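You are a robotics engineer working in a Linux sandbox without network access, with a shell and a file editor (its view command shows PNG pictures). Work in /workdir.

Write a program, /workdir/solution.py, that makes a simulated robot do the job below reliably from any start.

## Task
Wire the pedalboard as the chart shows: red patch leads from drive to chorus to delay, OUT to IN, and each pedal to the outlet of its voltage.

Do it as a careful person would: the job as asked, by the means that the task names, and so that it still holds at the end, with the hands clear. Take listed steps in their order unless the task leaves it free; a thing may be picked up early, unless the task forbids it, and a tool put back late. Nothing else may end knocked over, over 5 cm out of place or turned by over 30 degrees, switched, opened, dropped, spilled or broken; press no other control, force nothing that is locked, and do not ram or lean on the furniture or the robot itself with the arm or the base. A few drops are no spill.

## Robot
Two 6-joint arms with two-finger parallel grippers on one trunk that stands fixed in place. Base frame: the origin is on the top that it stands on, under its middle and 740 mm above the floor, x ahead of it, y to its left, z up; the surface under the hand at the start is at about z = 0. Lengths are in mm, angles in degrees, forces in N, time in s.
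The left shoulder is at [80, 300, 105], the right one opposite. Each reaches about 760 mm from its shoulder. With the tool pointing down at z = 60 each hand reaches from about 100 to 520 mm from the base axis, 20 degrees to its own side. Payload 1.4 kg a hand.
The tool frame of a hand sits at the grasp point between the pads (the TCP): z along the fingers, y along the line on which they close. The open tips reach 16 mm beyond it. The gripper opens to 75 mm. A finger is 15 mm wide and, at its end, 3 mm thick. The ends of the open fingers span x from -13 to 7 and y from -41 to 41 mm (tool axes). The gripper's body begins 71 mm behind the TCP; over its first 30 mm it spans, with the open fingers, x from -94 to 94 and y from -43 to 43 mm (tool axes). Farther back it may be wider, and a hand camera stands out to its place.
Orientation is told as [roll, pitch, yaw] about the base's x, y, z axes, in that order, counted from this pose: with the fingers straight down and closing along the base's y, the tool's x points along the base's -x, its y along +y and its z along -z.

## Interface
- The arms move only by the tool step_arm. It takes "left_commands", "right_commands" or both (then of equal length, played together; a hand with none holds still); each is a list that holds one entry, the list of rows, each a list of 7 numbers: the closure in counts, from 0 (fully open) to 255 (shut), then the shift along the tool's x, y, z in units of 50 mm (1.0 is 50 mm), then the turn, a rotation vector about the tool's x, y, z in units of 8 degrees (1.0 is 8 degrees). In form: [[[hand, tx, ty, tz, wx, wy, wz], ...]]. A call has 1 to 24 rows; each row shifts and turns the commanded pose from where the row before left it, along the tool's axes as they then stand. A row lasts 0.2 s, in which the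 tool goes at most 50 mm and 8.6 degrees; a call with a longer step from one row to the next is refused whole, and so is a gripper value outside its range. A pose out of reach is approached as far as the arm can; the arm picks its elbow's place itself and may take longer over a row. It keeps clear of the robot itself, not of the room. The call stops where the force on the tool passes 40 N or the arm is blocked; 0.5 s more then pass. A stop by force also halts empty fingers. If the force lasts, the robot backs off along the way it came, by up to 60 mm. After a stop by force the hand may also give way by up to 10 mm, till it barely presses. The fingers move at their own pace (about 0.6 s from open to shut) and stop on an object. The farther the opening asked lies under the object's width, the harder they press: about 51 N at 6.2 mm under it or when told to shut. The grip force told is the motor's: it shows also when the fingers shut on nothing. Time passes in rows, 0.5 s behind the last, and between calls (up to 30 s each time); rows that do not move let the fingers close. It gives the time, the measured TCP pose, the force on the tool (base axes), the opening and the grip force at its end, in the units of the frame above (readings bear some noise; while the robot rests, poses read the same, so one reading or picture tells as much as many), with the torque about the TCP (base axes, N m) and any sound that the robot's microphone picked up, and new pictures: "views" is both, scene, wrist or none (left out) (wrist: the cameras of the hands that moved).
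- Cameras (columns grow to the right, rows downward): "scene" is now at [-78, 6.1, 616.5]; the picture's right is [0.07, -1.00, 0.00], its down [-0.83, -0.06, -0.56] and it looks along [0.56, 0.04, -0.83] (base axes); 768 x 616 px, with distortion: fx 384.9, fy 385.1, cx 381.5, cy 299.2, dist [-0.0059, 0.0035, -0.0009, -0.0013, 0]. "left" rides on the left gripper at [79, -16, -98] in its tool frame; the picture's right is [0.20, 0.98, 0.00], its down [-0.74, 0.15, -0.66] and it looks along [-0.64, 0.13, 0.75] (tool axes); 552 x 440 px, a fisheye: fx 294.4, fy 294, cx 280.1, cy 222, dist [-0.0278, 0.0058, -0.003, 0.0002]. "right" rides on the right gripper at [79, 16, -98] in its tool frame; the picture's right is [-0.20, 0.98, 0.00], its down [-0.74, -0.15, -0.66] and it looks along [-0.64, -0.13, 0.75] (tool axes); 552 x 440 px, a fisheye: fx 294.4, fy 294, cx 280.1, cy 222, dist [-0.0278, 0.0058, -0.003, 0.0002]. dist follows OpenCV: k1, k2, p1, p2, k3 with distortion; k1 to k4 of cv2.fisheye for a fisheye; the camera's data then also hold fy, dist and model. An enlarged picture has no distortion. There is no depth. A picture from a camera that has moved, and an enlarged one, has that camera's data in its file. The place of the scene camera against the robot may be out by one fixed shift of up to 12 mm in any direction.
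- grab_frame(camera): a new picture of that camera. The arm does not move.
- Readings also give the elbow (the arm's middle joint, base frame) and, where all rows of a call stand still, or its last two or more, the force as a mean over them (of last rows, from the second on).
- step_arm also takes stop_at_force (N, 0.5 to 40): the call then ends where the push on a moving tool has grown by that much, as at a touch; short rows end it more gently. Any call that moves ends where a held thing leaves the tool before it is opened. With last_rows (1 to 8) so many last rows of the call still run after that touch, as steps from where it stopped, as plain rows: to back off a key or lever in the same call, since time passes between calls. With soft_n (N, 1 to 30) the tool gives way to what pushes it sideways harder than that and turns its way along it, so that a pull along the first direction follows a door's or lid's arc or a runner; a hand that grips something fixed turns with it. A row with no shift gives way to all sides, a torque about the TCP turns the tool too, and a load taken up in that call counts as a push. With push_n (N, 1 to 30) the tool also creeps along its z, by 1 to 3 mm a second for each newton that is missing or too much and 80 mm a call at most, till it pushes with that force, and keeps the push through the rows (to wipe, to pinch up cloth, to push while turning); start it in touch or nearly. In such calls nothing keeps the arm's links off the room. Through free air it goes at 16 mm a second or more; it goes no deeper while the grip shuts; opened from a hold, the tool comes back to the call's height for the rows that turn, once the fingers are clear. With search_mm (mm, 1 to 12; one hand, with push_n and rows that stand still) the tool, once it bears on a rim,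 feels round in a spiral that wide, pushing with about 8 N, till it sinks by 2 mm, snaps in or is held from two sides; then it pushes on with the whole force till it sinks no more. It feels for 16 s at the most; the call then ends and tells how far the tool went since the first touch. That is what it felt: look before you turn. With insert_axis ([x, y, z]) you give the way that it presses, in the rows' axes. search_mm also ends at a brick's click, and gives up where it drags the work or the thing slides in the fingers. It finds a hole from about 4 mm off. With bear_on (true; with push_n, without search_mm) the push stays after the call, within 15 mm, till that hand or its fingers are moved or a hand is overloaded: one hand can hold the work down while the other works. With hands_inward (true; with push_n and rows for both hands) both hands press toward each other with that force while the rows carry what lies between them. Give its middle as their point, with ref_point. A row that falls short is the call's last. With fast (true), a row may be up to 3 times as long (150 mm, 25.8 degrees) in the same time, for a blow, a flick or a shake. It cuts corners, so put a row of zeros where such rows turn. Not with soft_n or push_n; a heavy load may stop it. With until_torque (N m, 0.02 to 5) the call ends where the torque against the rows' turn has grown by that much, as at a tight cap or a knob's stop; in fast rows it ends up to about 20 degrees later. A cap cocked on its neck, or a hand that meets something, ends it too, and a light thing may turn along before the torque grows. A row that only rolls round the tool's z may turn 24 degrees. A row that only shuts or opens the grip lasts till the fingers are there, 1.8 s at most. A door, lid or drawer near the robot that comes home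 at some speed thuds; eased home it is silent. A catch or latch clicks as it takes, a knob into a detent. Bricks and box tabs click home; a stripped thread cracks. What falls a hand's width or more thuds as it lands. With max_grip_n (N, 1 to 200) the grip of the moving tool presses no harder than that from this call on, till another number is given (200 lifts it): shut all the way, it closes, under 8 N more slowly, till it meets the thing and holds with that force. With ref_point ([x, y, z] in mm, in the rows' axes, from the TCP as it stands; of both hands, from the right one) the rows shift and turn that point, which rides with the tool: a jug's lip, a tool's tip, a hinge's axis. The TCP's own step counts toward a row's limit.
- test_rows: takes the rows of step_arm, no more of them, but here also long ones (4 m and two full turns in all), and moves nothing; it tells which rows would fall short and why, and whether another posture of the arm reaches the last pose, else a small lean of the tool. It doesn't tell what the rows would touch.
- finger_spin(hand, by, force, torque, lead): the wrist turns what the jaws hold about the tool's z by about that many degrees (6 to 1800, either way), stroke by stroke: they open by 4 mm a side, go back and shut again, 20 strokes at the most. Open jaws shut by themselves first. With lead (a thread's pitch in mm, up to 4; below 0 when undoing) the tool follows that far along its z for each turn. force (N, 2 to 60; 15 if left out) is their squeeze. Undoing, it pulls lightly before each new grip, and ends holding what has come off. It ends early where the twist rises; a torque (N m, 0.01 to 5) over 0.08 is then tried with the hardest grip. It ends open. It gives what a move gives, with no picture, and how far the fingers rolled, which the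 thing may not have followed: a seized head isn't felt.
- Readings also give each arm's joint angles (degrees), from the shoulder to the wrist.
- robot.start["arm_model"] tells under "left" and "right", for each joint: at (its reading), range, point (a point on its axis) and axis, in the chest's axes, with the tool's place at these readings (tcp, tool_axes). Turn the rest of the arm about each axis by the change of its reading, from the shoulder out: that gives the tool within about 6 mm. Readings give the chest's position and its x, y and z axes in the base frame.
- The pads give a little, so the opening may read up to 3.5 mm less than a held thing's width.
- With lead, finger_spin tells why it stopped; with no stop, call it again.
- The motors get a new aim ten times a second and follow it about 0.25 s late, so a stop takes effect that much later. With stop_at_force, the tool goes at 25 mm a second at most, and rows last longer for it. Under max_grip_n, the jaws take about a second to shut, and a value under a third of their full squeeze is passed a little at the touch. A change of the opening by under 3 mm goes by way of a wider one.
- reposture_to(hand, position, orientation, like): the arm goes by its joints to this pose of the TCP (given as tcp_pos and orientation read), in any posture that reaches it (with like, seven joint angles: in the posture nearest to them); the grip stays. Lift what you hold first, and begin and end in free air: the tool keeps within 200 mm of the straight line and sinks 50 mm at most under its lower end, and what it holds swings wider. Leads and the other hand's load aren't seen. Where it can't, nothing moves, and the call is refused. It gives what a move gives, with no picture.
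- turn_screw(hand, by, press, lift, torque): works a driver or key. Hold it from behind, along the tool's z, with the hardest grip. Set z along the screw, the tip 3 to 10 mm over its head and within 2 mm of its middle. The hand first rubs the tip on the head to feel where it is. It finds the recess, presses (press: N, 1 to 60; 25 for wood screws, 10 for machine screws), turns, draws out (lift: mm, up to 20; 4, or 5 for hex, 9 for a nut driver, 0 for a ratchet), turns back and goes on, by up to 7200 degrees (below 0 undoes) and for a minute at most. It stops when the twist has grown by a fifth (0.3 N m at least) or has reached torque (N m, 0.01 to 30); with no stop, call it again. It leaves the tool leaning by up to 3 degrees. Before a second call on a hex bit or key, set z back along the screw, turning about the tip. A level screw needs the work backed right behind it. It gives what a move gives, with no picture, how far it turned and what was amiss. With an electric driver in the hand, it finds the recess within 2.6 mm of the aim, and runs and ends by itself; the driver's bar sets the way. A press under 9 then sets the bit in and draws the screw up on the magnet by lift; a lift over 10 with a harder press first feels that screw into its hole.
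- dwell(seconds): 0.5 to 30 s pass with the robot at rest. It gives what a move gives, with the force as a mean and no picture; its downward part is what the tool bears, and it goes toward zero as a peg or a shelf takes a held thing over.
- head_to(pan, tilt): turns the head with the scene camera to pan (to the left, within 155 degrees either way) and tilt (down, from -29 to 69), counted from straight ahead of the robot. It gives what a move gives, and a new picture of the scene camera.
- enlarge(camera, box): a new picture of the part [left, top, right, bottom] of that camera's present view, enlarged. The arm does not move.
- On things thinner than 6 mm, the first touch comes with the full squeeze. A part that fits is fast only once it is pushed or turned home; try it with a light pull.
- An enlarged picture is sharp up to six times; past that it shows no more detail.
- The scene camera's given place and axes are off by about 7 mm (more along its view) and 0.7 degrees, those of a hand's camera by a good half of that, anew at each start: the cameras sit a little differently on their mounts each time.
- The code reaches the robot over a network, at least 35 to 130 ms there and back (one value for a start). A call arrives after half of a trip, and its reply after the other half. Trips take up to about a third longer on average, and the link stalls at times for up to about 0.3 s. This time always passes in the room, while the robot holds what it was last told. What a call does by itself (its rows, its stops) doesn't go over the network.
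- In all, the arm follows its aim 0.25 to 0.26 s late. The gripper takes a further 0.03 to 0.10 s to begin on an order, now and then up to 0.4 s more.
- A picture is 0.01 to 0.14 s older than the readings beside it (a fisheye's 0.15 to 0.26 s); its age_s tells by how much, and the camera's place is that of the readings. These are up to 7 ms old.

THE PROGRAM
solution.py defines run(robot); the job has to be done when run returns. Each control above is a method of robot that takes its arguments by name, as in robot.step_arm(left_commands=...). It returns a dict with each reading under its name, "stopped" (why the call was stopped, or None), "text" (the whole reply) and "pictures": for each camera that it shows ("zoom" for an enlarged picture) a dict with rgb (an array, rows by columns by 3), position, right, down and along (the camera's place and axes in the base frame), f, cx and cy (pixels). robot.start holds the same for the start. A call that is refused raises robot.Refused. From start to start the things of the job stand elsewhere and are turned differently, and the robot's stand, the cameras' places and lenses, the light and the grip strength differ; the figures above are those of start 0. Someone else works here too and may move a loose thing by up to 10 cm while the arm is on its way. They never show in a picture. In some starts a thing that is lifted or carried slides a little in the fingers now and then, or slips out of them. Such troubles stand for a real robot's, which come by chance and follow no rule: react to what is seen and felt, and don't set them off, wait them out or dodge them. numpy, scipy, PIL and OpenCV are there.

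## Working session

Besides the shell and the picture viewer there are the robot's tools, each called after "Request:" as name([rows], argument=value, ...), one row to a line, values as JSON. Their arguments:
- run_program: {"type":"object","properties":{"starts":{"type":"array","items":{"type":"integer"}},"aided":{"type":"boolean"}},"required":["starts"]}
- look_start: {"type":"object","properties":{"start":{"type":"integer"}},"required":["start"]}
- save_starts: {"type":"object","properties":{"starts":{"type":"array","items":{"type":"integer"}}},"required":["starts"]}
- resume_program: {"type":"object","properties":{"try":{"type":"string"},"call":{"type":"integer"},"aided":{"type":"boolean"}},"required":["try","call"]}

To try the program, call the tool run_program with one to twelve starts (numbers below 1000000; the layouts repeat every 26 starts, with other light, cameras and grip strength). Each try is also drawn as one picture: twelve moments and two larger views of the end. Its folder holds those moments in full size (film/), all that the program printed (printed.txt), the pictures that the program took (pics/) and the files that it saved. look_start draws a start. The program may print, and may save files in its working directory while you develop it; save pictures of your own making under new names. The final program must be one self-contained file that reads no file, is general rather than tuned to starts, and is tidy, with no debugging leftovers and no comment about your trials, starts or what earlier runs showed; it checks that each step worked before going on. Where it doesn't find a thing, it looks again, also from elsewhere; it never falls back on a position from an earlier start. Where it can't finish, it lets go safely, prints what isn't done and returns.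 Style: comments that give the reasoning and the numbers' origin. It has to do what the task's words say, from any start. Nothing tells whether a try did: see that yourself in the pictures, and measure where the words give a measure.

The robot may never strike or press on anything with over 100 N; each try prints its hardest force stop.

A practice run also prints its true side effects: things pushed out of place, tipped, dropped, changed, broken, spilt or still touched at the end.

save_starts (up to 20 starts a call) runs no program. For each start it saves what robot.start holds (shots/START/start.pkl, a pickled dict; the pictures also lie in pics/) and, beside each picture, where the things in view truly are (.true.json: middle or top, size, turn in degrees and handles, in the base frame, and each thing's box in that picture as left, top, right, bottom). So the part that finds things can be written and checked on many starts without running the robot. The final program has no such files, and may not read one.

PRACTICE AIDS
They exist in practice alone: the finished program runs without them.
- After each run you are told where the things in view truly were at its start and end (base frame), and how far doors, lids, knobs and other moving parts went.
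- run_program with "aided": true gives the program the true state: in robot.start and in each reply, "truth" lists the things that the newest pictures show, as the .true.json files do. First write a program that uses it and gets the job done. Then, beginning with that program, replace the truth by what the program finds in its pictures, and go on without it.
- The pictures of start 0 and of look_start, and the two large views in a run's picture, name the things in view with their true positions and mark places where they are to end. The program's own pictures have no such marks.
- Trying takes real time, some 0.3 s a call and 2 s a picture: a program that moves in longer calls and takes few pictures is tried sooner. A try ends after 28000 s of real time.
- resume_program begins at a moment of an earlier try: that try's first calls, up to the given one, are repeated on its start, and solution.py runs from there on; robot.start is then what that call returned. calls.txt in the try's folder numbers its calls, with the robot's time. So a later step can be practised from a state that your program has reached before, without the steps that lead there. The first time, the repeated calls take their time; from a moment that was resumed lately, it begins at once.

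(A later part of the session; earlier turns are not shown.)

```bash
cd /workdir; cat src/10_view.py src/20_board.py
```

```text
import itertools

import cv2
import numpy as np
from scipy.optimize import least_squares
from scipy.spatial.transform import Rotation

X, Y, Z = np.eye(3)


def unit(v):
    return v / (np.linalg.norm(v, axis=-1, keepdims=True) + 1e-12)


def turn(rotvec_deg):
    return Rotation.from_rotvec(np.array(rotvec_deg, float), degrees=True).as_matrix()


def turn_of(R):
    return Rotation.from_matrix(R).as_rotvec(degrees=True)


class Pose:
    """A rigid placement: R holds the axes as columns, p the origin."""

    def __init__(self, R=np.eye(3), p=np.zeros(3)):
        self.R, self.p = np.array(R, float), np.array(p, float)

    def __matmul__(self, other):
        return Pose(self.R @ other.R, self(other.p))

    def __call__(self, points):
        return np.asarray(points, float) @ self.R.T + self.p

    def inv(self):
        return Pose(self.R.T, -self.R.T @ self.p)

    def nudged(self, d):
        """Shifted by d[:3] mm and turned about its own origin by d[3:] degrees (outer axes)."""
        return Pose(turn(d[3:]) @ self.R, self.p + d[:3])

    def shifted(self, d):
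        return Pose(self.R, self.p + d)

    def minus(self, other):
        return np.r_[self.p - other.p, turn_of(self.R @ other.R.T)]


class View:
    """A picture with its lens, and the camera's pose: as told by the robot, and as believed."""

    def __init__(self, pic):
        self.rgb = np.asarray(pic["rgb"], np.float32)
        self.f, self.fy = pic["f"], pic.get("fy", pic["f"])
        self.cx, self.cy = pic["cx"], pic["cy"]
        self.dist, self.fisheye = pic.get("dist"), pic.get("model") == "fisheye"
        axes = np.array([pic["right"], pic["down"], pic["along"]]).T
        self.told = Pose(Rotation.from_matrix(axes).as_matrix(), pic["position"])
        self.pose = self.told

    def lens(self, c):
        """Pixels of points given in the camera's axes."""
        x, y, z, d = c[..., 0], c[..., 1], c[..., 2], self.dist
        if self.fisheye:
            r = np.hypot(x, y) + 1e-9
            t = np.arctan2(r, z)
            t2 = t * t
            k = t * (1 + t2 * (d[0] + t2 * (d[1] + t2 * (d[2] + t2 * d[3])))) / r
            x, y = x * k, y * k
        else:
            z = np.maximum(z, 1e-3)
            x, y = x / z, y / z
            if d is not None:
                r2 = x * x + y * y
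                k = 1 + r2 * (d[0] + r2 * (d[1] + r2 * d[4]))
                x, y = (x * k + 2 * d[2] * x * y + d[3] * (r2 + 2 * x * x),
                        y * k + 2 * d[3] * x * y + d[2] * (r2 + 2 * y * y))
        return np.stack([self.f * x + self.cx, self.fy * y + self.cy], -1)

    def pixels(self, points, pose=None):
        return self.lens((pose or self.pose).inv()(points))

    def inside(self, px, margin=0):
        h, w = self.rgb.shape[:2]
        u, v = px[..., 0], px[..., 1]
        ok = (u >= margin) & (u <= w - 1 - margin) & (v >= margin) & (v <= h - 1 - margin)
        if self.fisheye:                          # the corners beyond the image circle are black
            ok &= np.hypot(u - self.cx, v - self.cy) < 0.97 * self.f - margin
        return ok

    def sample(self, points, image=None):
        """The picture's values at a 2-D grid of points; NaN where it doesn't reach."""
        px = self.pixels(points).astype(np.float32)
        out = cv2.remap(self.rgb if image is None else image, px[..., 0], px[..., 1], cv2.INTER_LINEAR)
        out[~self.inside(px)] = np.nan
        return out


def enlarged(robot, camera, view, centre, size):
    """A new, enlarged picture of the pixels around `centre` in a camera's view, with that view's pose."""
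    full = np.array(view.rgb.shape[1::-1])
    size = np.minimum(size, full)
    corner = np.clip(centre - size / 2, 0, full - size)
    zoom = View(robot.enlarge(camera=camera, box=[int(v) for v in (*corner, *(corner + size))])["pictures"]["zoom"])
    zoom.pose = view.pose
    return zoom


def grid(centre, a, b, half_a, half_b, step):
    """Points of a flat patch: columns run along a, rows along b."""
    u = np.arange(-round(half_a / step), round(half_a / step) + 1) * step
    v = np.arange(-round(half_b / step), round(half_b / step) + 1) * step
    return np.asarray(centre, float) + u[None, :, None] * a + v[:, None, None] * b


def peak(score):
    """Highest value of a 2-D map, and its place (column, row) from the middle, between pixels."""
    r, c = np.unravel_index(np.argmax(score), score.shape)
    h, w = score.shape
    if not (0 < r < h - 1 and 0 < c < w - 1):
        return -1.0, np.zeros(2)

    def vertex(a, b, c_):
        return 0.5 * (a - c_) / min(a - 2 * b + c_, -1e-9)
    return score[r, c], np.array([c - (w - 1) / 2 + vertex(*score[r, c - 1:c + 2]),
                                  r - (h - 1) / 2 + vertex(*score[r - 1:r + 2, c])])


# ---------------------------------------------------------------------------------------------
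# The pedalboard. All work is planned in its frame: the origin is on the table under the middle
# of the boxes' front plane, x runs into the sockets, y to the left, z up. The sizes are the
# product's, measured in enlarged pictures against its overall length of 502 mm.
# ---------------------------------------------------------------------------------------------
DECK = 25.0                                       # top of the board under the boxes
SOCKET_Z = 39.0
#         name      middle y  half width  depth  top   socket pitch
BOXES = {"drive": (187.0, 47.0, 114.0, 63.0, 30.0),
         "chorus": (69.0, 47.0, 114.0, 63.0, 30.0),
         "delay": (-49.0, 47.0, 114.0, 63.0, 30.0),
         "supply": (-177.0, 56.0, 80.0, 63.0, 36.0)}
PEDALS = ("drive", "chorus", "delay")
IN, POWER, OUT = 0, 1, 2                          # a pedal's sockets from left to right
SOCKETS = {(name, k): np.array([0.0, y + (1 - k) * pitch, SOCKET_Z])
           for name, (y, _, _, _, pitch) in BOXES.items() for k in range(3)}
STEP = 0.25                                       # mm per pixel of a rectified patch


def colour_maps(rgb):
    """How yellow, blue and green each pixel is (0 to 1), whatever the light's cast."""
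    r, g, b = np.moveaxis(rgb + 4, -1, 0)
    top = rgb.max(-1)
    yellow = np.clip((0.34 - b / r) / 0.1, 0, 1) * (g > 0.5 * r) * (g < 1.1 * r) * (top > 50)
    blue = np.clip((b / r - 1.35) / 0.3, 0, 1) * (b > g) * (top > 50)
    green = np.clip((g / np.maximum(r, b) - 1.15) / 0.15, 0, 1) * (top > 40)
    return np.stack([yellow, blue, green]).astype(np.float32)


def colour_model():
    """Points on the pedals and just around them, the colour map (index) to read at each, and a
    weight: above zero where that colour should show, below zero where it should not."""
    model = []
    for kind, name in enumerate(PEDALS):
        y, half, depth, top, _ = BOXES[name]
        for dy in np.linspace(2 - half, half - 2, 9):
            for x, z, w in ((0, DECK + 2, 1), (0, DECK + 7, 1), (0, DECK - 2, -1), (0, DECK - 7, -1),
                            (0, top - 17, 1), (22, top, 0.5), (depth - 5, top, 0.5), (depth + 5, top, -0.5)):
                model.append((x, y + dy, z, kind, w))
        for side in (-1, 1):
            for z in (DECK + 2, DECK + 5, DECK + 8):
                model += [(0, y + side * (half + dy), z, kind, -np.sign(dy)) for dy in (-6, -2, 2, 6)]
    model = np.array(model)
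    return model[:, :3], model[:, 3].astype(int), model[:, 4] / model[:, 4].clip(0).sum()


def find_board(view):
    """The board's frame in the frame of the view's pose, to about 10 mm: the place on the table
    where a yellow, a blue and a green box stand side by side. None if there is none."""
    step, best = 4.0, (0.5, None)
    for yaw in range(-30, 31, 6):
        axes = turn(yaw * Z)
        plane = grid([450, 0, BOXES["drive"][3]], axes[:, 1], axes[:, 0], 640, 280, step)
        maps = colour_maps(np.nan_to_num(view.sample(plane)))
        fits = []
        for name, colour in zip(PEDALS, maps):    # a box of that colour, with less of it all round
            y, half, depth = np.array(BOXES[name][:3]) / step
            inner = cv2.blur(colour, (int(2 * half), int(depth)))
            outer = cv2.blur(colour, (int(2 * half) + 10, int(depth) + 10))
            fits.append(np.roll(2 * inner - outer, (-round(depth / 2 - 4), -round(y)), (0, 1)).clip(0))
        score = np.prod(fits, 0) ** (1 / 3)
        at = np.unravel_index(score.argmax(), score.shape)
        if score[at] > best[0]:
            best = score[at], Pose(axes, plane[at] * [1, 1, 0])
    return best[1]


def coarse_register(view, sigma):
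    """Move the camera's pose till the coloured boxes fall on their colours (a cross-entropy
    search). Returns the share of the model's points that then agree."""
    maps = np.stack([cv2.GaussianBlur(m, (0, 0), 1.2) for m in colour_maps(view.rgb)])
    points, kinds, weight = colour_model()
    rng, sigma = np.random.default_rng(0), np.array(sigma, float)
    mean, cov = np.zeros(6), np.diag(sigma ** 2)
    for _ in range(18):
        d = rng.multivariate_normal(mean, cov, 500)
        px = view.lens((points - (view.pose.p + d[:, None, :3])) @ (turn(d[:, 3:]) @ view.pose.R))
        ok = view.inside(px)
        u, v = np.moveaxis(np.rint(px * ok[..., None]).astype(int), -1, 0)
        agree = (maps[kinds, v, u] * ok) @ weight
        best = d[np.argsort(0.004 * ((d / sigma) ** 2).sum(1) - agree)[:50]]
        mean, cov = best.mean(0), 1.3 * np.cov(best.T) + np.diag((0.02 * sigma) ** 2)
    view.pose = view.pose.nudged(mean)
    return agree.max()


def hole_template():
    """A socket as it looks from the front: a dark disc of about 6.5 mm in a bright face."""
    r = np.linalg.norm(grid(np.zeros(3), Y, Z, 6.5, 6.5, STEP), axis=-1)
    return cv2.GaussianBlur((r > 3.2).astype(np.float32), (0, 0), 0.4 / STEP)


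class Mark:
    """A flat patch of the board with a known look, which a camera can find again."""

    def __init__(self, centre, a, b, look, socket=None):
        self.centre, self.a, self.b, self.look, self.socket = np.array(centre, float), a, b, look, socket

    def find(self, view, reach, image):
        """Where the patch shows in the picture (pixel), looking up to reach mm around."""
        h, w = self.look.shape
        patch = view.sample(grid(self.centre, self.a, self.b, (w // 2) * STEP + reach,
                                 (h // 2) * STEP + reach, STEP), image)
        if np.isnan(patch).mean() > 0.25:
            return None
        patch[np.isnan(patch)] = np.nanmedian(patch)
        value, shift = peak(cv2.matchTemplate(patch, self.look, cv2.TM_CCOEFF_NORMED))
        if value < 0.8:
            return None
        return view.pixels(self.centre + STEP * (shift[0] * self.a + shift[1] * self.b))


HOLES = [Mark(p - 0.5 * X, Y, Z, hole_template(), key) for key, p in SOCKETS.items()]   # rims stand proud


def tones(view):
    """One grey picture for holes and one for print. Holes are dark in the strongest colour
    channel; the print is white or black, which stands out best in red on every box."""
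    return np.ascontiguousarray(view.rgb.max(-1)), np.ascontiguousarray(view.rgb[..., 0])


def register(views, marks, sigma, reaches=(6, 2.5)):
    """Refine the common pose of pictures from one camera place by the marks that they show.
    The believed pose counts as a weak measurement. Returns the marks found, and their pixels."""
    start, found = views[0].pose, []
    images = [tones(v) for v in views]
    d = np.zeros(6)
    for reach in reaches:
        found = [(v, m, px) for v, (holes, ink) in zip(views, images) for m in marks
                 for px in [m.find(v, reach, holes if m.socket else ink)] if px is not None]
        if len(found) < 3:
            break

        def misses(d_):                           # in mm at the mark's distance
            pose = start.nudged(d_)
            return np.array([(v.pixels(m.centre, pose) - px) * np.linalg.norm(m.centre - pose.p) / v.f
                             for v, m, px in found])
        for scale in (5, 1.5):                    # marks are good to about 0.2 mm
            d = least_squares(lambda d_: np.r_[misses(d_).ravel() / 0.2, d_ / sigma], d,
                              loss="cauchy", f_scale=scale).x
        found = [f for f, miss in zip(found, misses(d)) if np.linalg.norm(miss) < 0.9]
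        for v in views:
            v.pose = start.nudged(d)
    return found


def print_marks(views):
    """The printed labels as the scene camera shows them now, to be found by the hand cameras.
    They stay in sight when the sockets are filled."""
    spots = []
    for (name, _), p in SOCKETS.items():
        spots.append(((0, p[1], SOCKET_Z + 17.5), Y, Z, 13, 5.5))
        spots.append(((11.0, p[1], BOXES[name][3]), Y, X, 13, 7))
    marks = []
    for centre, a, b, half_a, half_b in spots:
        for view in views:
            look = view.sample(grid(centre, a, b, half_a, half_b, STEP), tones(view)[1])
            if not np.isnan(look).any():
                marks.append(Mark(centre, a, b, cv2.GaussianBlur(look, (0, 0), 0.3 / STEP)))
                break
    return marks
```

```bash
cd /workdir; cat src/30_arm.py src/40_plug.py
```

```text
# ---------------------------------------------------------------------------------------------
# The arms
# ---------------------------------------------------------------------------------------------
JOINTS = [0, 1, 3, 4, 5, 6]                       # the third of the seven readings is no joint
DOWN = np.diag([-1.0, 1.0, -1.0])                 # the tool's axes at orientation [0, 0, 0]
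OPEN = 75.0
STIFFNESS = np.array([80, 80, 80, 10, 10, 10.0])  # N m per radian: read torque against the joints' lag


class Setback(Exception):
    """A step didn't work. The hand lets go safely, and the job goes on from a fresh look."""


def tool_pose(p, yaw=0.0, pitch=0.0, roll=0.0):
    """The tool heading along yaw, its fingers pitched that way, and rolled about that heading."""
    return Pose(turn(yaw * Z) @ turn(roll * X) @ turn(-pitch * Y) @ DOWN, p)


class Chain:
    """An arm's kinematics from robot.start["arm_model"], in the base frame."""

    def __init__(self, start, side):
        model, chest = start["arm_model"][side], np.array(start["chest position"])
        self.rest, self.limits = np.array(model["at"])[JOINTS], np.array(model["range"])[JOINTS]
        self.points = np.array(model["point"])[JOINTS] + chest
        self.axes = unit(np.array(model["axis"])[JOINTS])
        self.tool = Pose(Rotation.from_matrix(np.array(model["tool_axes"]).T).as_matrix(), model["tcp"] + chest)

    def frames(self, q):
        """The tool's pose, and each joint's axis and a point on it."""
        R, t, axes, points = np.eye(3), np.zeros(3), [], []
        for axis, point, step in zip(self.axes, self.points, turn(self.axes * (q - self.rest)[:, None])):
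            axes.append(R @ axis)
            points.append(R @ point + t)
            t, R = t + R @ (point - step @ point), R @ step
        return Pose(R, t) @ self.tool, np.array(axes), np.array(points)

    def pose(self, q):
        return self.frames(q)[0]

    def solve(self, goal, q):
        """Joint angles for a pose by Newton steps from q; None if there are none."""
        q = np.array(q, float)
        for _ in range(25):
            pose, axes, points = self.frames(q)
            miss = goal.minus(pose)
            if np.abs(miss).max() < 0.005:
                return q
            jacobian = np.vstack([np.radians(np.cross(axes, pose.p - points)).T, axes.T])
            step = np.linalg.lstsq(jacobian, miss, rcond=None)[0]
            q += step * min(1, 30 / np.abs(step).max())
        return None

    def slack(self, q):
        """Degrees left to the nearest joint limit."""
        return min((q - self.limits[:, 0]).min(), (self.limits[:, 1] - q).min())


class Arm:
    """One arm, moved in the board's frame.

    The readings are those of the motors, so the true pose is modelled as the read joints plus an
    offset each, on a base that stands a little off; every sight of the board refines both.
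    Friction lets each joint rest up to `lag` degrees behind its command, so commands lead by
    that much in the direction of travel."""

    def __init__(self, robot, side):
        self.robot, self.side, self.base = robot, side, Pose()
        self.chain = Chain(robot.start, side)
        self.lag = np.array([0.35, 0.82, 0.87, 0.6, 0.58, 0.5])        # both refined by every free move
        self.bias = np.array([0, -0.25, -0.08, -0.1, 0, 0])
        self.errors = np.zeros(9)                 # six joint offsets, then the base's shift
        self.sights = []
        self.opening, self.parked = OPEN, False
        self.take(robot.start)
        self.restart()
        self.lens = View(robot.start["pictures"][side])
        self.mount = self.read.inv() @ self.lens.told

    def restart(self):
        self.command, self.aim, self.lead, self.load = self.read, self.q, np.zeros(6), np.zeros(6)

    def take(self, reply):
        """Note a reply's readings. Joints come from the pose, which is told more finely."""
        get = lambda name: np.array(reply[f"{self.side}_{name}"], float)
        self.read = Pose(Rotation.from_euler("xyz", get("orientation"), degrees=True).as_matrix() @ DOWN,
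                         get("tcp_pos"))
        self.q = self.chain.solve(self.read, get("joint angles")[JOINTS])
        if self.q is None:
            self.q = get("joint angles")[JOINTS]
        self.gap, self.force = float(get("finger_gap")), self.base.R @ get("force")
        self.reply = reply

    def pose_at(self, q, errors=None):
        errors = self.errors if errors is None else errors
        return self.base @ self.chain.pose(q + errors[:6]).shifted(errors[6:])

    @property
    def pose(self):
        return self.pose_at(self.q)

    def joints_for(self, pose, near=None):
        """The readings at which the tool truly has this pose; None if it can't."""
        goal = (self.base.inv() @ pose).shifted(-self.errors[6:])
        if near is None:                          # start from the resting posture, swung that way
            near = self.chain.rest.copy()
            wrist = goal([-44, 0, -165]) - self.chain.points[0]
            swing = np.degrees(np.arctan2(wrist[1], wrist[0]))
            heading = np.degrees(np.arctan2(-goal.R[1, 0], -goal.R[0, 0]))
            near[0] = swing * self.chain.axes[0, 2]
            near[5] = ((heading - swing + 180) % 360 - 180) * np.sign(self.chain.axes[5, 2])
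        q = self.chain.solve(goal, near)
        return None if q is None else q - self.errors[:6]

    def may_reach(self, tool, margin=0.0):
        """A quick test: the wrist lies within the arm's length, and the roll within its range."""
        tool = self.base.inv() @ tool
        wrist = (tool([-44, 0, -165]) - self.chain.points[0])[:2]
        return (np.linalg.norm(wrist) < 520 - margin
                and turn_between(heading(-tool.R[:, 0]), heading(wrist)) < 125 - margin)

    def learn(self, camera):
        """Refit the errors to all true camera poses seen so far (each good to 1 mm, 0.4 degrees)."""
        self.sights.append((self.q, self.base.inv() @ camera))
        self.refit()

    def refit(self):
        prior = np.array([1, 1, 1, 2, 2, 3, 12, 12, 3.0])

        def misses(errors):
            return np.concatenate([(self.pose_at(q, errors) @ self.mount).minus(self.base @ seen)
                                   / [1, 1, 1, 0.4, 0.4, 0.4] for q, seen in self.sights] + [errors / prior])
        self.errors = least_squares(misses, self.errors, loss="soft_l1", max_nfev=8).x

    def rows_to(self, goal):
        """Rows that take the command to a base-frame pose, within a row's 50 mm and 8.6 degrees."""
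        step = self.command.inv() @ goal
        spin = turn_of(step.R)
        n = int(max(1, np.ceil(np.linalg.norm(step.p) / 49), np.ceil(np.linalg.norm(spin) / 8.5)))
        self.command = goal
        return [[self.closure(), *(turn(spin * k / n).T @ step.p / n / 50), *(spin / n / 8)] for k in range(n)]

    def closure(self):
        return round(255 * (1 - self.opening / OPEN))

    def still(self, n):
        return [[self.closure(), 0, 0, 0, 0, 0, 0]] * n

    def play(self, rows, **options):
        """Run rows, 24 to a call. Returns why the arm stopped early, or None."""
        self.heard = ""
        for k in range(0, len(rows), 24):
            part = [[float(x) for x in row] for row in rows[k:k + 24]]
            reply = self.robot.step_arm(**{self.side + "_commands": [part]}, **options)
            self.take(reply)
            self.heard += str(reply.get("heard", ""))
            if reply["stopped"]:
                self.restart()                    # a stop leaves the command where the arm is
                return reply["stopped"]
            if "out of reach" in reply["text"]:
                print("   short:", [l for l in reply["text"].split("\n") if "out of reach" in l])
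                self.reset_command()
                return "out of reach"
        return None

    def reset_command(self):
        """Rows add up, so one that fell short leaves the command unknown. Set it anew, to where the arm is."""
        position, orientation, joints = (self.reply[f"{self.side}_{name}"]
                                         for name in ("tcp_pos", "orientation", "joint angles"))
        self.restart()
        try:
            self.take(self.robot.reposture_to(hand=self.side, position=position, orientation=orientation, like=joints))
        except self.robot.Refused as e:
            print("   refused", e)

    def give(self, q, force, point):
        """How far (degrees) the soft joints give when the tool pushes with `force` at `point`."""
        pose, axes, points = self.chain.frames(q)
        return np.degrees(np.cross(axes, pose(point) - points) @ (self.base.R.T @ force) / 1000 / STIFFNESS)

    def rows_through(self, *goals, speed=35.0, push=None):
        """Rows through poses in straight lines, at `speed` mm a row.
        push: a force and its point (tool axes) that the tool is to exert at the end."""
        path = [self.aim]
        for goal in goals:
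            q0, p0 = path[-1], self.pose_at(path[-1]).p
            q1 = self.joints_for(goal)
            if q1 is None or self.chain.slack(q1) < 0:
                raise Setback(f"the {self.side} arm can't reach")
            n = int(max(1, np.ceil(np.linalg.norm(goal.p - p0) / speed), np.ceil(np.abs(q1 - q0).max() / 7)))
            for t in np.arange(1, n + 1) / n:     # turning as the joints would keeps within their limits
                blend = q0 + t * (q1 - q0)
                q = self.joints_for(Pose(self.pose_at(blend).R, p0 + t * (goal.p - p0)), blend)
                path.append(blend if q is None or self.chain.slack(q) < 1 else q)
        load = np.zeros(6) if push is None else self.give(path[-1], *push)
        path += [path[-1]] * int(np.abs(load - self.load).max() / 4 + 2 - len(path))
        rows = []
        for before, q, part in zip(path, path[1:], np.linspace(self.load, load, len(path))[1:]):
            self.lead = np.where(np.abs(q - before) > 0.02, np.sign(q - before), self.lead)
            command = np.clip(q + part + self.lead * self.lag + self.bias, *(self.chain.limits + [0.7, -0.7]).T)
            rows += self.rows_to(self.chain.pose(command))
        self.aim, self.load, self.parked = path[-1], load, False
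        return rows

    def move(self, *goals, speed=35.0, rest=1, free=True):
        """Go through poses and rest for some rows. Where a free move ends tells of the friction."""
        first = self.q
        stopped = self.play(self.rows_through(*goals, speed=speed) + self.still(rest))
        if free and rest and not stopped:
            miss = ((self.aim - first) * self.lead > 0.5) * np.clip(self.aim - self.q, -0.3, 0.3)
            self.lag += 0.15 * miss * self.lead
            self.bias += 0.25 * miss
        return stopped

    def grip(self, opening, **options):
        self.opening = opening
        return self.play(self.still(2), **options)

    def park(self):
        """Up and back over the arm's own base, where it hides nothing from the scene camera."""
        if not self.parked:
            out = 1 if self.side == "left" else -1
            self.move(self.base @ tool_pose([310, 330 * out, 260], 7 * out, 35), speed=48, rest=0)
            self.parked = True

    def view(self):
        """The hand camera's picture, with the pose that the arm's model gives it."""
        view = View(self.robot.grab_frame(camera=self.side)["pictures"][self.side])
        view.pose = self.pose @ self.mount
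        return view

    def zoom(self, points):
        """An enlarged picture of these points, with the pose that the arm's model gives it."""
        self.lens.pose = self.pose @ self.mount
        px = self.lens.pixels(points)
        return enlarged(self.robot, self.side, self.lens, (px.min(0) + px.max(0)) / 2, max(110, np.ptp(px, axis=0).max() + 50))


# ---------------------------------------------------------------------------------------------
# Plugs as the hand cameras see them. A plug's pose has its origin at the tip, and x pointing
# the way it goes in. Sizes in mm, measured in enlarged pictures.
# ---------------------------------------------------------------------------------------------
class Kind:
    def __init__(self, name, pin, pin_radius, body, radius, boot_radii, cable_radius, cable, home, grips, forces):
        self.name, self.pin, self.body, self.radius, self.cable_radius = name, pin, body, radius, cable_radius
        self.back, self.length = pin + body, pin + body + 10.0
        self.home = home                          # how deep its tip goes into a socket
        self.grips, self.forces = grips, forces
        self.cable = cable                        # its length between the boots
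        # radius against distance from the tip: chamfered pin, body, rubber boot
        self.profile = np.array([(0, pin_radius - 1.3), (1.8, pin_radius), (pin, pin_radius), (pin + 0.2, radius),
                                 (self.back - 0.3, radius), (self.back, boot_radii[0]),
                                 (self.length, boot_radii[1]), (self.length + 0.1, cable_radius)])

    def radius_at(self, s):
        return np.interp(s, *self.profile.T, left=0)


PATCH = Kind("patch", 30.0, 3.1, 34.0, 6.85, (4.1, 3.15), 2.3, 268.0, 30.0, (53, 57, 50, 61), (9, 11, 13, 15, 17))
BARREL = Kind("power", 10.0, 2.7, 26.0, 5.4, (3.3, 2.4), 1.7, 520.0, 10.0, (32, 35, 29, 38), (5, 7, 9, 12, 15))
CORNER = np.array([6.0, 0.0, 16.0])               # between the fingertips' corners on the camera's side (tool axes)


def plug_pose(tip, yaw, rise=0.0):
    return Pose(turn(yaw * Z) @ turn(-rise * Y), tip)


def heading(v):
    return np.degrees(np.arctan2(v[1], v[0]))


def outline(kind, eye):
    """The plug's edges as seen from `eye` (in the plug's axes): points, tangents, and weights."""
    u = unit(eye * [0, 1, 1])
    v = np.cross(X, u)
    ring = lambda a: np.cos(a) * u + np.sin(a) * v
    edges = []
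    for (s0, r0), (s1, r1) in zip(kind.profile, kind.profile[1:]):
        for s in np.arange(s0 + 0.8, s1, 2.0):    # the flanks
            r = r0 + (r1 - r0) * (s - s0) / (s1 - s0)
            for side in (-1, 1):
                edges.append((*(r * ring(side * np.arccos(r / (eye @ u))) - s * X), *X, 0.6))
    behind = eye[0] < -kind.length
    for k, arc, weight in ((1, 0, 1.2), (3, 0, 1.0), (4, np.pi, 1.0), (5, 0, 0.7), (6, 0, 0.5)):
        s, r = kind.profile[k]                    # the rims: of each the half that shows as an edge
        for a in arc + (0 if behind else np.pi) + np.linspace(-1.3, 1.3, 13):
            edges.append((*(r * ring(a) - s * X), *ring(a + np.pi / 2), weight))
    edges = np.array(edges)
    ray = edges[:, None, :3] + unit(eye - edges[:, :3])[:, None] * np.arange(0.5, 40, 0.5)[:, None]
    shows = (np.linalg.norm(ray[..., 1:], axis=-1) > kind.radius_at(-ray[..., 0]) - 0.15).all(1)
    return edges[shows, :3], edges[shows, 3:6], edges[shows, 6]


def behind_fingers(points, eye, gap):
    """Which points (tool axes) the fingers hide: each is a wedge that widens away from its tip."""
    ray = points[:, None] + unit(eye - points)[:, None] * np.arange(1, 70, 1.0)[:, None]
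    x, y, up = ray[..., 0], np.abs(ray[..., 1]) - gap / 2, CORNER[2] - ray[..., 2]
    return ((up > 0) & (y > 0) & (y < 3 + 0.4 * up) & (x < CORNER[0] + 0.3 * up) & (x > -1 - 0.75 * up)).any(1)


def edge_maps(rgb, px_per_mm):
    """Strength of edges in eight directions, from 0 to 1; brightness and its changes count little."""
    image = cv2.GaussianBlur(np.log(rgb + 12), (0, 0), max(0.8, 0.12 * px_per_mm))
    gx, gy = (cv2.Sobel(image, cv2.CV_32F, *d) * px_per_mm / 8 for d in ((1, 0), (0, 1)))
    xx, yy, xy = (gx * gx).mean(-1), (gy * gy).mean(-1), (gx * gy).mean(-1)
    maps = []
    for a in np.arange(8) * np.pi / 8:
        c, s = np.cos(a), np.sin(a)
        across = np.sqrt(np.maximum(xx * c * c + 2 * xy * c * s + yy * s * s, 0))
        along = np.sqrt(np.maximum(xx * s * s - 2 * xy * c * s + yy * c * c, 0))
        g = np.maximum(across - along, 0)
        maps.append(g / (g + 0.3))
    return np.array(maps, np.float32)


def fit_plug(view, kind, guess, sigma, tool, gap):
    """The plug's pose that lays its outline on the picture's edges, searched around a guess.
    sigma: the guess's spread along the plug's x, y, z (mm) and in rise and heading (degrees).
    Returns the pose and the mean edge strength along the outline."""
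    px_per_mm = view.f / np.linalg.norm(guess.p - view.pose.p)
    sharp = edge_maps(view.rgb, px_per_mm)
    widened = {mm: np.array([cv2.GaussianBlur(cv2.dilate(m, np.ones((2 * round(mm * px_per_mm / 2) + 1,) * 2)),
                                              (0, 0), mm * px_per_mm / 2) for m in sharp]) for mm in (2.4, 1.0, 0.4)}
    pivot = -(kind.pin + kind.body / 2) * X
    rng, sigma = np.random.default_rng(0), np.array(sigma, float)

    def placed(d):
        R = turn(np.c_[np.zeros(len(d)), -d[:, 3], d[:, 4]])
        return guess.R @ R, guess(pivot + d[:, :3] - R @ pivot)

    def search(mean, cov, maps, count, rounds):
        R, p = placed(mean[None])
        pose = Pose(R[0], p[0])
        points, tangents, weight = outline(kind, pose.inv()(view.pose.p))
        weight = weight * ~behind_fingers((tool.inv() @ pose)(points), tool.inv()(view.pose.p), gap)
        way = view.pixels(pose(points + 0.1 * tangents)) - view.pixels(pose(points))
        bins = np.rint(np.arctan2(way[:, 0], -way[:, 1]) / (np.pi / 8)).astype(int) % 8
        for _ in range(rounds):
            d = rng.multivariate_normal(mean, cov, count)
            R, p = placed(d)
            px = view.pixels(points @ R.transpose(0, 2, 1) + p[:, None])
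            ok = view.inside(px)
            u, v = np.moveaxis(np.rint(px * ok[..., None]).astype(int), -1, 0)
            strength = (maps[bins, v, u] * ok) @ weight / max(weight.sum(), 1)
            score = strength - 0.004 * ((d / sigma) ** 2).sum(1)
            order = np.argsort(-score)[:25]
            mean, cov = d[order].mean(0), 1.5 * np.cov(d[order].T) + np.diag((0.015 * sigma) ** 2)
        return score[order[0]], strength[order[0]], mean, cov

    results = []
    for slide in (0, -1, 1, -2, 2):               # rims can be taken for one another, so start at several places
        mean, cov = slide * 0.8 * sigma * [1, 0, 0, 0, 0], np.diag((sigma * [0.5, 1, 1, 1, 1]) ** 2)
        for maps, count, rounds in ((widened[2.4], 700, 2 * (sigma[1] > 2)), (widened[1.0], 700, 3), (widened[0.4], 300, 3), (sharp, 200, 5)):
            if rounds:
                score, strength, mean, cov = search(mean, cov, maps, count, rounds)
        results.append((score, strength, mean))
    _, strength, mean = max(results, key=lambda r: r[0])
    R, p = placed(mean[None])
    return Pose(R[0], p[0]), strength


def fingertip_shift(view, gap):
    """How far the fingertips show from where they should be, in a picture whose pose is in tool
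    axes; their known distance gives the depth. None if they aren't seen against a plain ground."""
    tips = []
    for side in (-1, 1):
        centre = CORNER + side * (gap / 2 + 1.5) * Y      # a tip is 3 mm thick
        out = unit(np.cross(Y, centre - view.pose.p))
        points = grid(centre, Y, out * np.sign(out[2]), 11, 11, 0.1)
        image = np.nan_to_num(view.sample(points).max(-1))
        dark = image < (np.percentile(image[:30], 5) + np.median(image[-80:])) / 2
        labels = cv2.connectedComponents(dark.astype(np.uint8))[1]
        if not dark[0].any():
            return None
        rows, cols = np.nonzero(labels == np.bincount(labels[0][dark[0]]).argmax())
        end = cols[(rows > rows.max() - 12) & (rows < rows.max() - 4)]
        if rows.max() > len(image) - 5 or not len(end) or np.ptp(end) > 45:
            return None
        tips.append(points[rows.max(), 0] + 0.1 * end.mean() * Y)
    span = tips[1] - tips[0]
    shift = view.pose.p + (np.mean(tips, 0) - view.pose.p) * (gap + 3) / np.linalg.norm(span) - CORNER
    return shift if np.hypot(span[0], span[2]) < 2 and np.linalg.norm(shift) < 14 else None
```

```bash
cd /workdir; cat src/50_table.py src/60_bench.py
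```

```text
# ---------------------------------------------------------------------------------------------
# The table from above: where plugs lie, and which cable joins which
# ---------------------------------------------------------------------------------------------
TABLE = grid([-30, -60, 4.0], Y, X, 500, 310, 1.0)        # all that the arms reach, at a cable's top
LINK = 5.0                                        # mm between the points of a traced cable


def turn_between(a, b):
    return np.abs((a - b + 180) % 360 - 180)


def apart(points, others):
    """Each point's distance to the nearest of the others."""
    return np.linalg.norm(points[:, None] - others, axis=-1).min(1)


def disc(size):
    return cv2.getStructuringElement(cv2.MORPH_ELLIPSE, (size, size))


def cells(points):
    """Row and column of points in a map of TABLE."""
    at = np.rint(np.asarray(points)[..., :2] - TABLE[0, 0, :2]).astype(int)
    return at[..., 0].clip(0, TABLE.shape[0] - 1), at[..., 1].clip(0, TABLE.shape[1] - 1)


def way_of(yaw):
    a = np.radians(yaw)
    return np.stack([np.cos(a), np.sin(a)], -1)


class Lying:
    """A plug seen on the table: the middle of its body, its heading, and how well it matched."""

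    def __init__(self, kind, middle, yaw, score=1.0):
        self.kind, self.middle, self.yaw, self.score = kind, np.array(middle[:2], float), float(yaw), score

    def at(self, s):
        """The point of its axis that lies s mm behind the tip."""
        return self.middle + np.multiply.outer(self.kind.pin + self.kind.body / 2 - s, way_of(self.yaw))

    @property
    def pose(self):
        return plug_pose([*self.at(0.0), self.kind.radius], self.yaw)


# What a plug looks like from above, as tests that must all pass. Each names a map, a range behind
# the tip, some distances from the axis (mm), and whether the map is high (1) or low (0) there.
LOOKS = {
    BARREL: [("solid", (12, 34), (0, 3.8), 1), ("solid", (12, 16), (3.5,), 1), ("black", (12, 34), (9,), 0),
             ("black", (38, 56), (0,), 1), ("black", (40, 52), (6,), 0), ("black", (-1, 5), (5.5,), 0),
             ("near", (-10, -6), (0, 2), 0)],
    PATCH: [("red", (66, 84), (0, 1.5), 1), ("red", (66, 72), (2.7,), 1), ("red", (66, 80), (6.5,), 0),
            ("red", (34, 60), (0, 3), 0), ("hidden", (20, 60), (0,), 0), ("edge", (32, 62), (7,), 1),
            ("edge", (2, 28), (3.1,), 1)]}


class Overhead:
    """Maps of the table's plane, put together from pictures; the earlier ones are the sharper."""

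    def __init__(self, views):
        rgb = np.zeros(TABLE.shape, np.float32)
        for view in views[::-1]:
            part = view.sample(TABLE)
            rgb = np.where(np.isnan(part), rgb, part)
        self.rgb = rgb = rgb + 3
        # The bare table is what has the prevailing hue. All else is judged against its local colour.
        tint = np.log(cv2.blur(rgb, (3, 3)) / np.median(rgb[rgb[..., 0] > 3][::7], 0))
        bare = ((np.ptp(tint, axis=-1) < 0.3) & (np.abs(tint[..., 0]) < 0.6)).astype(np.float32)
        table = ((cv2.blur(rgb * bare[..., None], (61, 61)) + 0.01 * rgb[bare > 0][::7].mean(0))
                 / (cv2.blur(bare, (61, 61))[..., None] + 0.01))
        ratio, warmth = rgb / table, np.array([2, 0, -1], np.float32)      # grey highlights on black lack warmth too
        self.maps = {"black": np.clip((0.62 - (rgb @ warmth) / (table @ warmth)) / 0.2, 0, 1),
                     "red": np.clip((ratio[..., 0] / ratio[..., 1] - 1.45) / 0.5, 0, 1) * (ratio[..., 0] > 0.25),
                     "hidden": cv2.morphologyEx(1 - bare, cv2.MORPH_OPEN, disc(25))}    # board, robot, unseen
        self.maps["solid"] = cv2.morphologyEx(self.maps["black"], cv2.MORPH_CLOSE, disc(3))   # without highlights
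        self.maps["near"] = cv2.dilate(self.maps["black"], disc(5))
        shade = cv2.GaussianBlur(np.log(rgb.mean(-1)), (0, 0), 0.6)
        self.slope = np.dstack(np.gradient(shade))

    def match(self, kind, middles, yaws):
        """How well plugs with these middles and headings agree with the maps, from 0 to 1."""
        ahead, aside, marks = way_of(yaws)[:, None], way_of(yaws + 90)[:, None], []
        for name, (s0, s1), offsets, high in LOOKS[kind]:
            s, t = np.meshgrid(np.arange(s0, s1 + 1, 2.0), np.unique(np.r_[offsets, -np.array(offsets)]))
            at = cells(middles[:, None] + (kind.pin + kind.body / 2 - s.reshape(-1, 1)) * ahead
                       + t.reshape(-1, 1) * aside)
            if name == "edge":
                value = np.abs((self.slope[at] * aside).sum(-1))
                value = (value / (value + 0.04)).mean(1) / 0.75
            else:
                value = self.maps[name][at].mean(1)
            marks.append(value if high else 1 - value)
        return (np.mean(marks, 0) + np.min(marks, 0)) / 2

    def plugs(self, kind, least=0.65):
        """All that looks like a plug of this kind, the best first."""
        free = self.maps["hidden"] == 0
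        if kind is BARREL:                        # its body is thicker than a cable
            seeds = (cv2.erode(self.maps["solid"], disc(7)) > 0.5) & free
        else:                                     # its boot is red, 22 mm behind the body's middle
            seeds = (cv2.erode(self.maps["red"], disc(3)) > 0.5) & free
        seeds = TABLE[::2, ::2, :2][seeds[::2, ::2]]
        if not len(seeds):
            return []
        yaws = np.tile(np.arange(-180, 180, 8.0), len(seeds))
        middles = np.repeat(seeds, 45, 0) + (kind is PATCH) * 22 * way_of(yaws)
        scores = np.concatenate([self.match(kind, middles[k:k + 20000], yaws[k:k + 20000])
                                 for k in range(0, len(yaws), 20000)])
        rng, found = np.random.default_rng(0), []
        while scores.max() > least - 0.12 and len(found) < 14:
            best = np.r_[middles[scores.argmax()], yaws[scores.argmax()]]
            scores[np.linalg.norm(middles - best[:2], axis=1) < 9] = 0
            for spread in (1.0, 0.6, 0.4):
                tries = best + spread * rng.normal(0, [2, 2, 4], (300, 3))
                fit = self.match(kind, tries[:, :2], tries[:, 2])
                best = tries[np.argsort(-fit)[:12]].mean(0)
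            found.append(Lying(kind, best, best[2], fit.max()))
        plugs = []
        for plug in sorted(found, key=lambda p: -p.score):    # of two that share a body or boot, keep the better
            own = plug.at(np.linspace(kind.pin + 6, kind.length, 9))
            if plug.score > least and all(np.sort(apart(own, p.at(np.arange(0, kind.length + 20, 2.0))))[2] > 5.5
                                          for p in plugs):
                plugs.append(plug)
        return plugs

    def traces(self, kind, start, ends):
        """Follow the cable from one plug's boot by a beam search. For each of the other plugs: the
        cost of the best smooth line of a cable's length that ends there, and that line. Last comes
        the best line with no set end, as far as the cable shows."""
        cable = np.minimum(cv2.GaussianBlur(self.maps["red" if kind is PATCH else "black"], (0, 0), 1.0) / 0.85, 1)
        missing = np.where(self.maps["hidden"] > 0, 0.45 - 0.2 * cable, 1 - cable)
        bends = np.array([-24, -17, -11, -6, -2.5, 0, 2.5, 6, 11, 17, 24])
        offsets = np.repeat(np.arange(-2, 3.0), 5)[:, None] * way_of(start.yaw + 90)
        at, yaw = start.at(kind.length) + offsets, start.yaw + 180 + np.tile(np.arange(-10, 11.0, 5), 5)
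        bend, cost, history = np.zeros(25), np.zeros(25), [(at, np.zeros(25, int))]

        def line_to(index, steps):
            line = []
            for points, parents in history[steps::-1]:
                line.append(points[index])
                index = parents[index]
            return np.array(line[::-1])

        results = [(np.inf, None)] * len(ends)
        for n in range(1, int(1.15 * kind.cable / LINK)):
            parent, change = np.repeat(np.arange(len(at)), len(bends)), np.tile(bends, len(at))
            yaw = yaw[parent] + change
            stride = LINK * way_of(yaw)
            at = at[parent] + stride
            cost = (cost[parent] + (missing[cells(at)] + missing[cells(at - stride / 2)]) / 2
                    + (change / 40) ** 2 + ((change - bend[parent]) / 40) ** 2)
            order = np.argsort(cost)
            state = np.rint(np.c_[at / 2, yaw % 360 / 8][order]) @ [1e6, 1e3, 1]
            keep = order[np.sort(np.unique(state, return_index=True)[1])[:700]]
            at, yaw, bend, cost = at[keep], yaw[keep], change[keep], cost[keep]
            history.append((at, parent[keep]))
            short = abs(n * LINK / kind.cable - 1)
            for k, end in enumerate(ends if short < 0.2 else []):
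                total = (cost + (np.linalg.norm(at - end.at(kind.length), axis=1) / 4) ** 2
                         + (turn_between(yaw, end.yaw) / 25) ** 2 + (short / 0.06) ** 2)
                if total.min() < results[k][0]:
                    results[k] = total.min(), line_to(total.argmin(), n)
        line = line_to(0, int(0.95 * kind.cable / LINK))
        shown = np.cumsum(0.2 - missing[cells(line)])
        return results + [(np.inf, line[:shown.argmax() + 1])]


class End:
    """One plug of a lead: in a socket, or else where it was last seen lying."""

    def __init__(self, kind):
        self.kind, self.mate, self.socket, self.seen, self.cable = kind, None, None, None, None
        self.stirred = False                      # may it have moved since?
        self.failed = []


def identify(overhead, ends, plugged):
    """Tell which of the plugs in sight is which end, by the cables that join them and by where
    the ends were before. `plugged` maps the ends that are in sockets to how they show from above."""
    kind, free = ends[0].kind, [end for end in ends if end not in plugged]
    found = [p for p in overhead.plugs(kind)
             if all(np.linalg.norm(p.middle - q.middle) > 14 or turn_between(p.yaw, q.yaw) > 20
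                    for q in plugged.values())][:len(free) + 2]
    anchors = [end.mate for end in free if end.mate in plugged]
    n, starts = len(found), found + [plugged[end] for end in anchors]
    traces = [overhead.traces(kind, start, starts) for start in starts]
    untraced = 14.0                               # clear traces cost 2 to 6; a hidden cable tells nothing
    joined = np.array([[t[0] for t in row[:-1]] for row in traces]).reshape(len(starts), len(starts))
    joined = np.pad(np.minimum(np.minimum(joined, joined.T), untraced), (0, 1), constant_values=untraced)
    for i, j in np.ndindex(n, n):                 # at a pinch, the two plugs of a lead lie close
        joined[i, j] += min(np.linalg.norm(found[i].middle - found[j].middle) / 30, 3.5)
    # Try every way to share out the plugs; -1 stands for an end that isn't in sight.
    ways = np.array([way for way in itertools.product(range(-1, n), repeat=len(free))
                     if len(set(way) - {-1}) == len(way) - way.count(-1)])
    cost = np.zeros(len(ways))
    for k, end in enumerate(free):
        own = [25 * max(0.95 - p.score, 0) for p in found]
        for i, p in enumerate(found if end.seen else []):
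            moved = np.linalg.norm(p.middle - end.seen.middle) + turn_between(p.yaw, end.seen.yaw) / 4
            own[i] += min(moved / 5, 1.5 if end.stirred else 4) + moved / 70
        cost += np.array(own + [7.0])[ways[:, k]]
        if end.mate in plugged:
            cost += joined[ways[:, k], n + anchors.index(end.mate)]
        else:
            cost += joined[ways[:, k], ways[:, free.index(end.mate)]] / 2
    index = dict(zip(free, ways[cost.argmin()]))
    index.update({end: n + k for k, end in enumerate(anchors)})
    for end, i in index.items():
        j = index[end.mate]
        end.seen, end.cable, end.stirred = starts[i] if i >= 0 else None, None, False
        if i >= 0:
            options = [(untraced, traces[i][-1][1], 1)] + [(*traces[i][j], 1), (*traces[j][i], -1)] * int(j >= 0)
            _, line, way = min(options, key=lambda option: option[0])
            end.cable = line[::way]


# ---------------------------------------------------------------------------------------------
# The bench: what is known of the scene, and how it is kept up to date
# ---------------------------------------------------------------------------------------------
def hand_points(opening):
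    """Points on the outside of the fingers, the gripper's body, its camera and the wrist (tool axes)."""
    points = [(x, side * (opening / 2 + out), CORNER[2] - up)
              for up in (0, 7, 15, 25, 40, 60) for side in (-1, 1) for out in (0, 3 + 0.4 * up)
              for x in np.linspace(-1 - 0.75 * up, 6 + 0.3 * up, 4)]
    points += itertools.product((-94, -60, -25, 10), (-48, 0, 48), (-71, -130))
    points += itertools.product((71, 105), (-33, 0, 33), (-88, -122))
    return np.array(points, float)


class Bench:
    def __init__(self, robot):
        self.robot = robot
        self.left, self.right = self.arms = [Arm(robot, side) for side in ("left", "right")]
        self.ends = [End(kind) for kind in [PATCH] * 4 + [BARREL] * 6]
        for k, end in enumerate(self.ends):
            end.mate = self.ends[k ^ 1]
        self.scene = self.overhead = None
        self.labels = []

    @property
    def filled(self):
        return {end.socket: end for end in self.ends if end.socket}

    @property
    def marks(self):
        return [mark for mark in HOLES if mark.socket not in self.filled] + self.labels

    def enlarge_table(self, wide):
        """Three-fold enlargements of the table: left and right in front of the board, and beside it."""
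        return [enlarged(self.robot, "scene", wide, wide.pixels(np.array([x, y, 0.0])), np.array([256, 205]))
                for x, y in ((-130, 130), (-130, -280), (110, -370))]

    def find_frame(self):
        """Find the board for the first time, turning the head if it has to. Returns the pictures."""
        for pan, tilt in ((0, 56), (15, 52), (-15, 52), (0, 45)):
            wide = View(self.robot.head_to(pan=pan, tilt=tilt)["pictures"]["scene"])
            board = find_board(wide)
            if board is None:
                continue
            wide.pose = board.inv() @ wide.told
            coarse_register(wide, [12, 12, 12, 0.8, 0.8, 0.8])
            views = self.enlarge_table(wide)
            if len(register(views[:2], self.marks, [10, 10, 10, 0.5, 0.5, 0.5], (8, 3))) < 6:
                continue
            wide.pose = views[2].pose = views[0].pose
            self.labels = print_marks(views[:2])
            base = wide.pose @ wide.told.inv()    # the robot stands on the same table, so it is level
            board = base.inv()
            for arm in self.arms:
                arm.base = Pose(turn(heading(board.R[:, 0]) * Z), board.p * [1, 1, 0]).inv()
            self.scene = wide
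            return views
        raise Setback("the pedalboard isn't in sight")

    def follow_frame(self):
        """The head stands still, so what its pictures show to have changed is the board's slide
        over the table. The frame goes with the board. Returns the pictures, None if it is lost."""
        wide, before, flat = self.scene, self.scene.pose, [15, 15, 0.01, 0.001, 0.001, 3]
        for search in (False, True):
            if search:
                wide = View(self.robot.grab_frame(camera="scene")["pictures"]["scene"])
                wide.pose = self.left.base.inv() @ before
                board = find_board(wide)
                if board is None:
                    return None
                wide.pose = board.inv() @ wide.pose
                coarse_register(wide, [20, 20, 0.01, 0.001, 0.001, 2])
            views = self.enlarge_table(wide)
            if len(register(views[:2], self.marks, flat, (8, 3))) >= 8:
                wide.pose = views[2].pose = views[0].pose
                for arm in self.arms:
                    arm.base = wide.pose @ before.inv() @ arm.base
                self.scene = wide
                return views
        return None

    def look(self):
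        """Take the arms out of the way, and find the board and all loose plugs."""
        for arm in self.arms:
            arm.park()
        views = (self.scene and self.follow_frame()) or self.find_frame()
        self.overhead = Overhead(views)
        for kind in (PATCH, BARREL):
            ends = [end for end in self.ends if end.kind is kind]
            if not all(end.socket for end in ends):
                identify(self.overhead, ends, {end: self.projected(end) for end in ends if end.socket})

    def projected(self, end):
        """Where a plug in a socket shows in the table's plane."""
        kind, eye = end.kind, self.scene.pose.p
        middle = SOCKETS[end.socket] + (kind.home - kind.length) * X
        boot = eye + (middle - eye) * (eye[2] - TABLE[0, 0, 2]) / (eye[2] - SOCKET_Z)
        return Lying(kind, boot + (kind.body / 2 + 10) * X, 0.0)

    def sight(self, arm, rough=False):
        """The tool's true pose by the marks that its camera sees; None if they aren't found.
        rough: the arm's model may still be centimetres off, so begin with the boxes' colours."""
        view = arm.view()
        believed = view.pose
        if rough:
            coarse_register(view, [15, 15, 15, 3, 3, 3])
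        found = register([view], self.marks, [5, 5, 5, 2, 2, 2] if rough else [3, 3, 3, 1, 1, 1])
        print("   sight", arm.side, len(found), view.pose.minus(believed))
        if len(found) < (8 if rough else 4) or all(mark.socket for _, mark, _ in found):
            return None                           # holes alone could be taken for their neighbours
        return view.pose @ arm.mount.inv()

    def calibrate(self, arm):
        """Look at the board from several postures, to learn the arm's errors. The fingers are
        what stays dark in all these pictures; their tips show where the camera truly sits."""
        out = 1 if arm is self.left else -1
        arm.opening, brightest, shift = 70, 0, None
        for n, (x, y, z, pitch, aside) in enumerate(((-100, 110, 110, 20, 0), (-110, 220, 100, 25, -25),
                                                     (-190, 130, 80, 5, 10), (-150, 60, 130, 25, 20),
                                                     (-210, 200, 90, 0, 0), (-130, 150, 90, 15, -15))):
            y = arm.base([0, y * out, 0])[1]
            yaw = heading([110 - x, np.clip(y, -100, 130) - y]) + aside * out      # facing the pedals
            try:
                arm.move(tool_pose([x, y, z], yaw, pitch), speed=48, rest=2)
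            except Setback:
                continue
            tool = self.sight(arm, rough=not arm.sights)
            if tool is not None:
                arm.learn(tool @ arm.mount)
            tips = arm.zoom(arm.pose([CORNER + 40 * Y, CORNER - 40 * Y]))
            tips.rgb = brightest = np.maximum(brightest, tips.rgb)
            tips.pose = arm.mount
            shift = fingertip_shift(tips, arm.gap)
            print("   tips", shift)
            if shift is not None and len(arm.sights) >= 3:
                break
        if shift is not None:
            arm.mount = arm.mount.shifted(-shift)
        arm.refit()
        print("   errors", arm.errors)

    def obstacles(self):
        """Boxes (low corner, high corner) that the hands must keep out of."""
        boxes = [((-13, -253, 0), (140, 253, DECK + 3)),          # the board
                 ((175, -220, 0), (400, 220, 320)),               # the chart behind it
                 ((-900, -900, 0), (900, -590, 900))]             # the wall on its right
        for name, (y, half, depth, top, _) in BOXES.items():
            boxes.append(((0, y - half, 0), (depth, y + half, top)))
            if name in PEDALS:                    # knobs and switch
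                boxes.append(((22, y - half, 0), (depth, y + half, top + 22)))
        for socket, end in self.filled.items():
            y, r = SOCKETS[socket][1], end.kind.radius
            boxes.append(((end.kind.home - end.kind.length, y - r, 0), (0, y + r, SOCKET_Z + r)))
        for x, y, half, top in ((60, 300, 55, 160), (60, -300, 55, 160), (0, 0, 55, 700)):   # the robot's feet
            centre = self.left.base([x, y, 0])
            boxes.append((centre - [half, half, 0], centre + [half, half, top]))
        return np.array(boxes, float)

    def room(self, tool, opening):
        """The least distance between the hand in this pose and an obstacle."""
        points, boxes = tool(hand_points(opening))[:, None], self.obstacles()
        return np.linalg.norm(np.maximum(np.maximum(boxes[:, 0] - points, points - boxes[:, 1]), 0), axis=-1).min()

    def clutter(self, but):
        """A map of the table that is 1 where a cable or a plug lies, save the plug of the end `but`."""
        things = np.maximum(self.overhead.maps["black"], self.overhead.maps["red"])
        for end in self.ends:
            if end.seen and not end.socket:
                for s0, s1, r in ((0, end.kind.pin, 3), (end.kind.pin, end.kind.back, end.kind.radius)):
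                    s, t = np.meshgrid(np.arange(s0, s1, 0.7), np.arange(-r, r, 0.7))
                    things[cells(end.seen.at(s) + t[..., None] * way_of(end.seen.yaw + 90))] = end is not but
        return things
```

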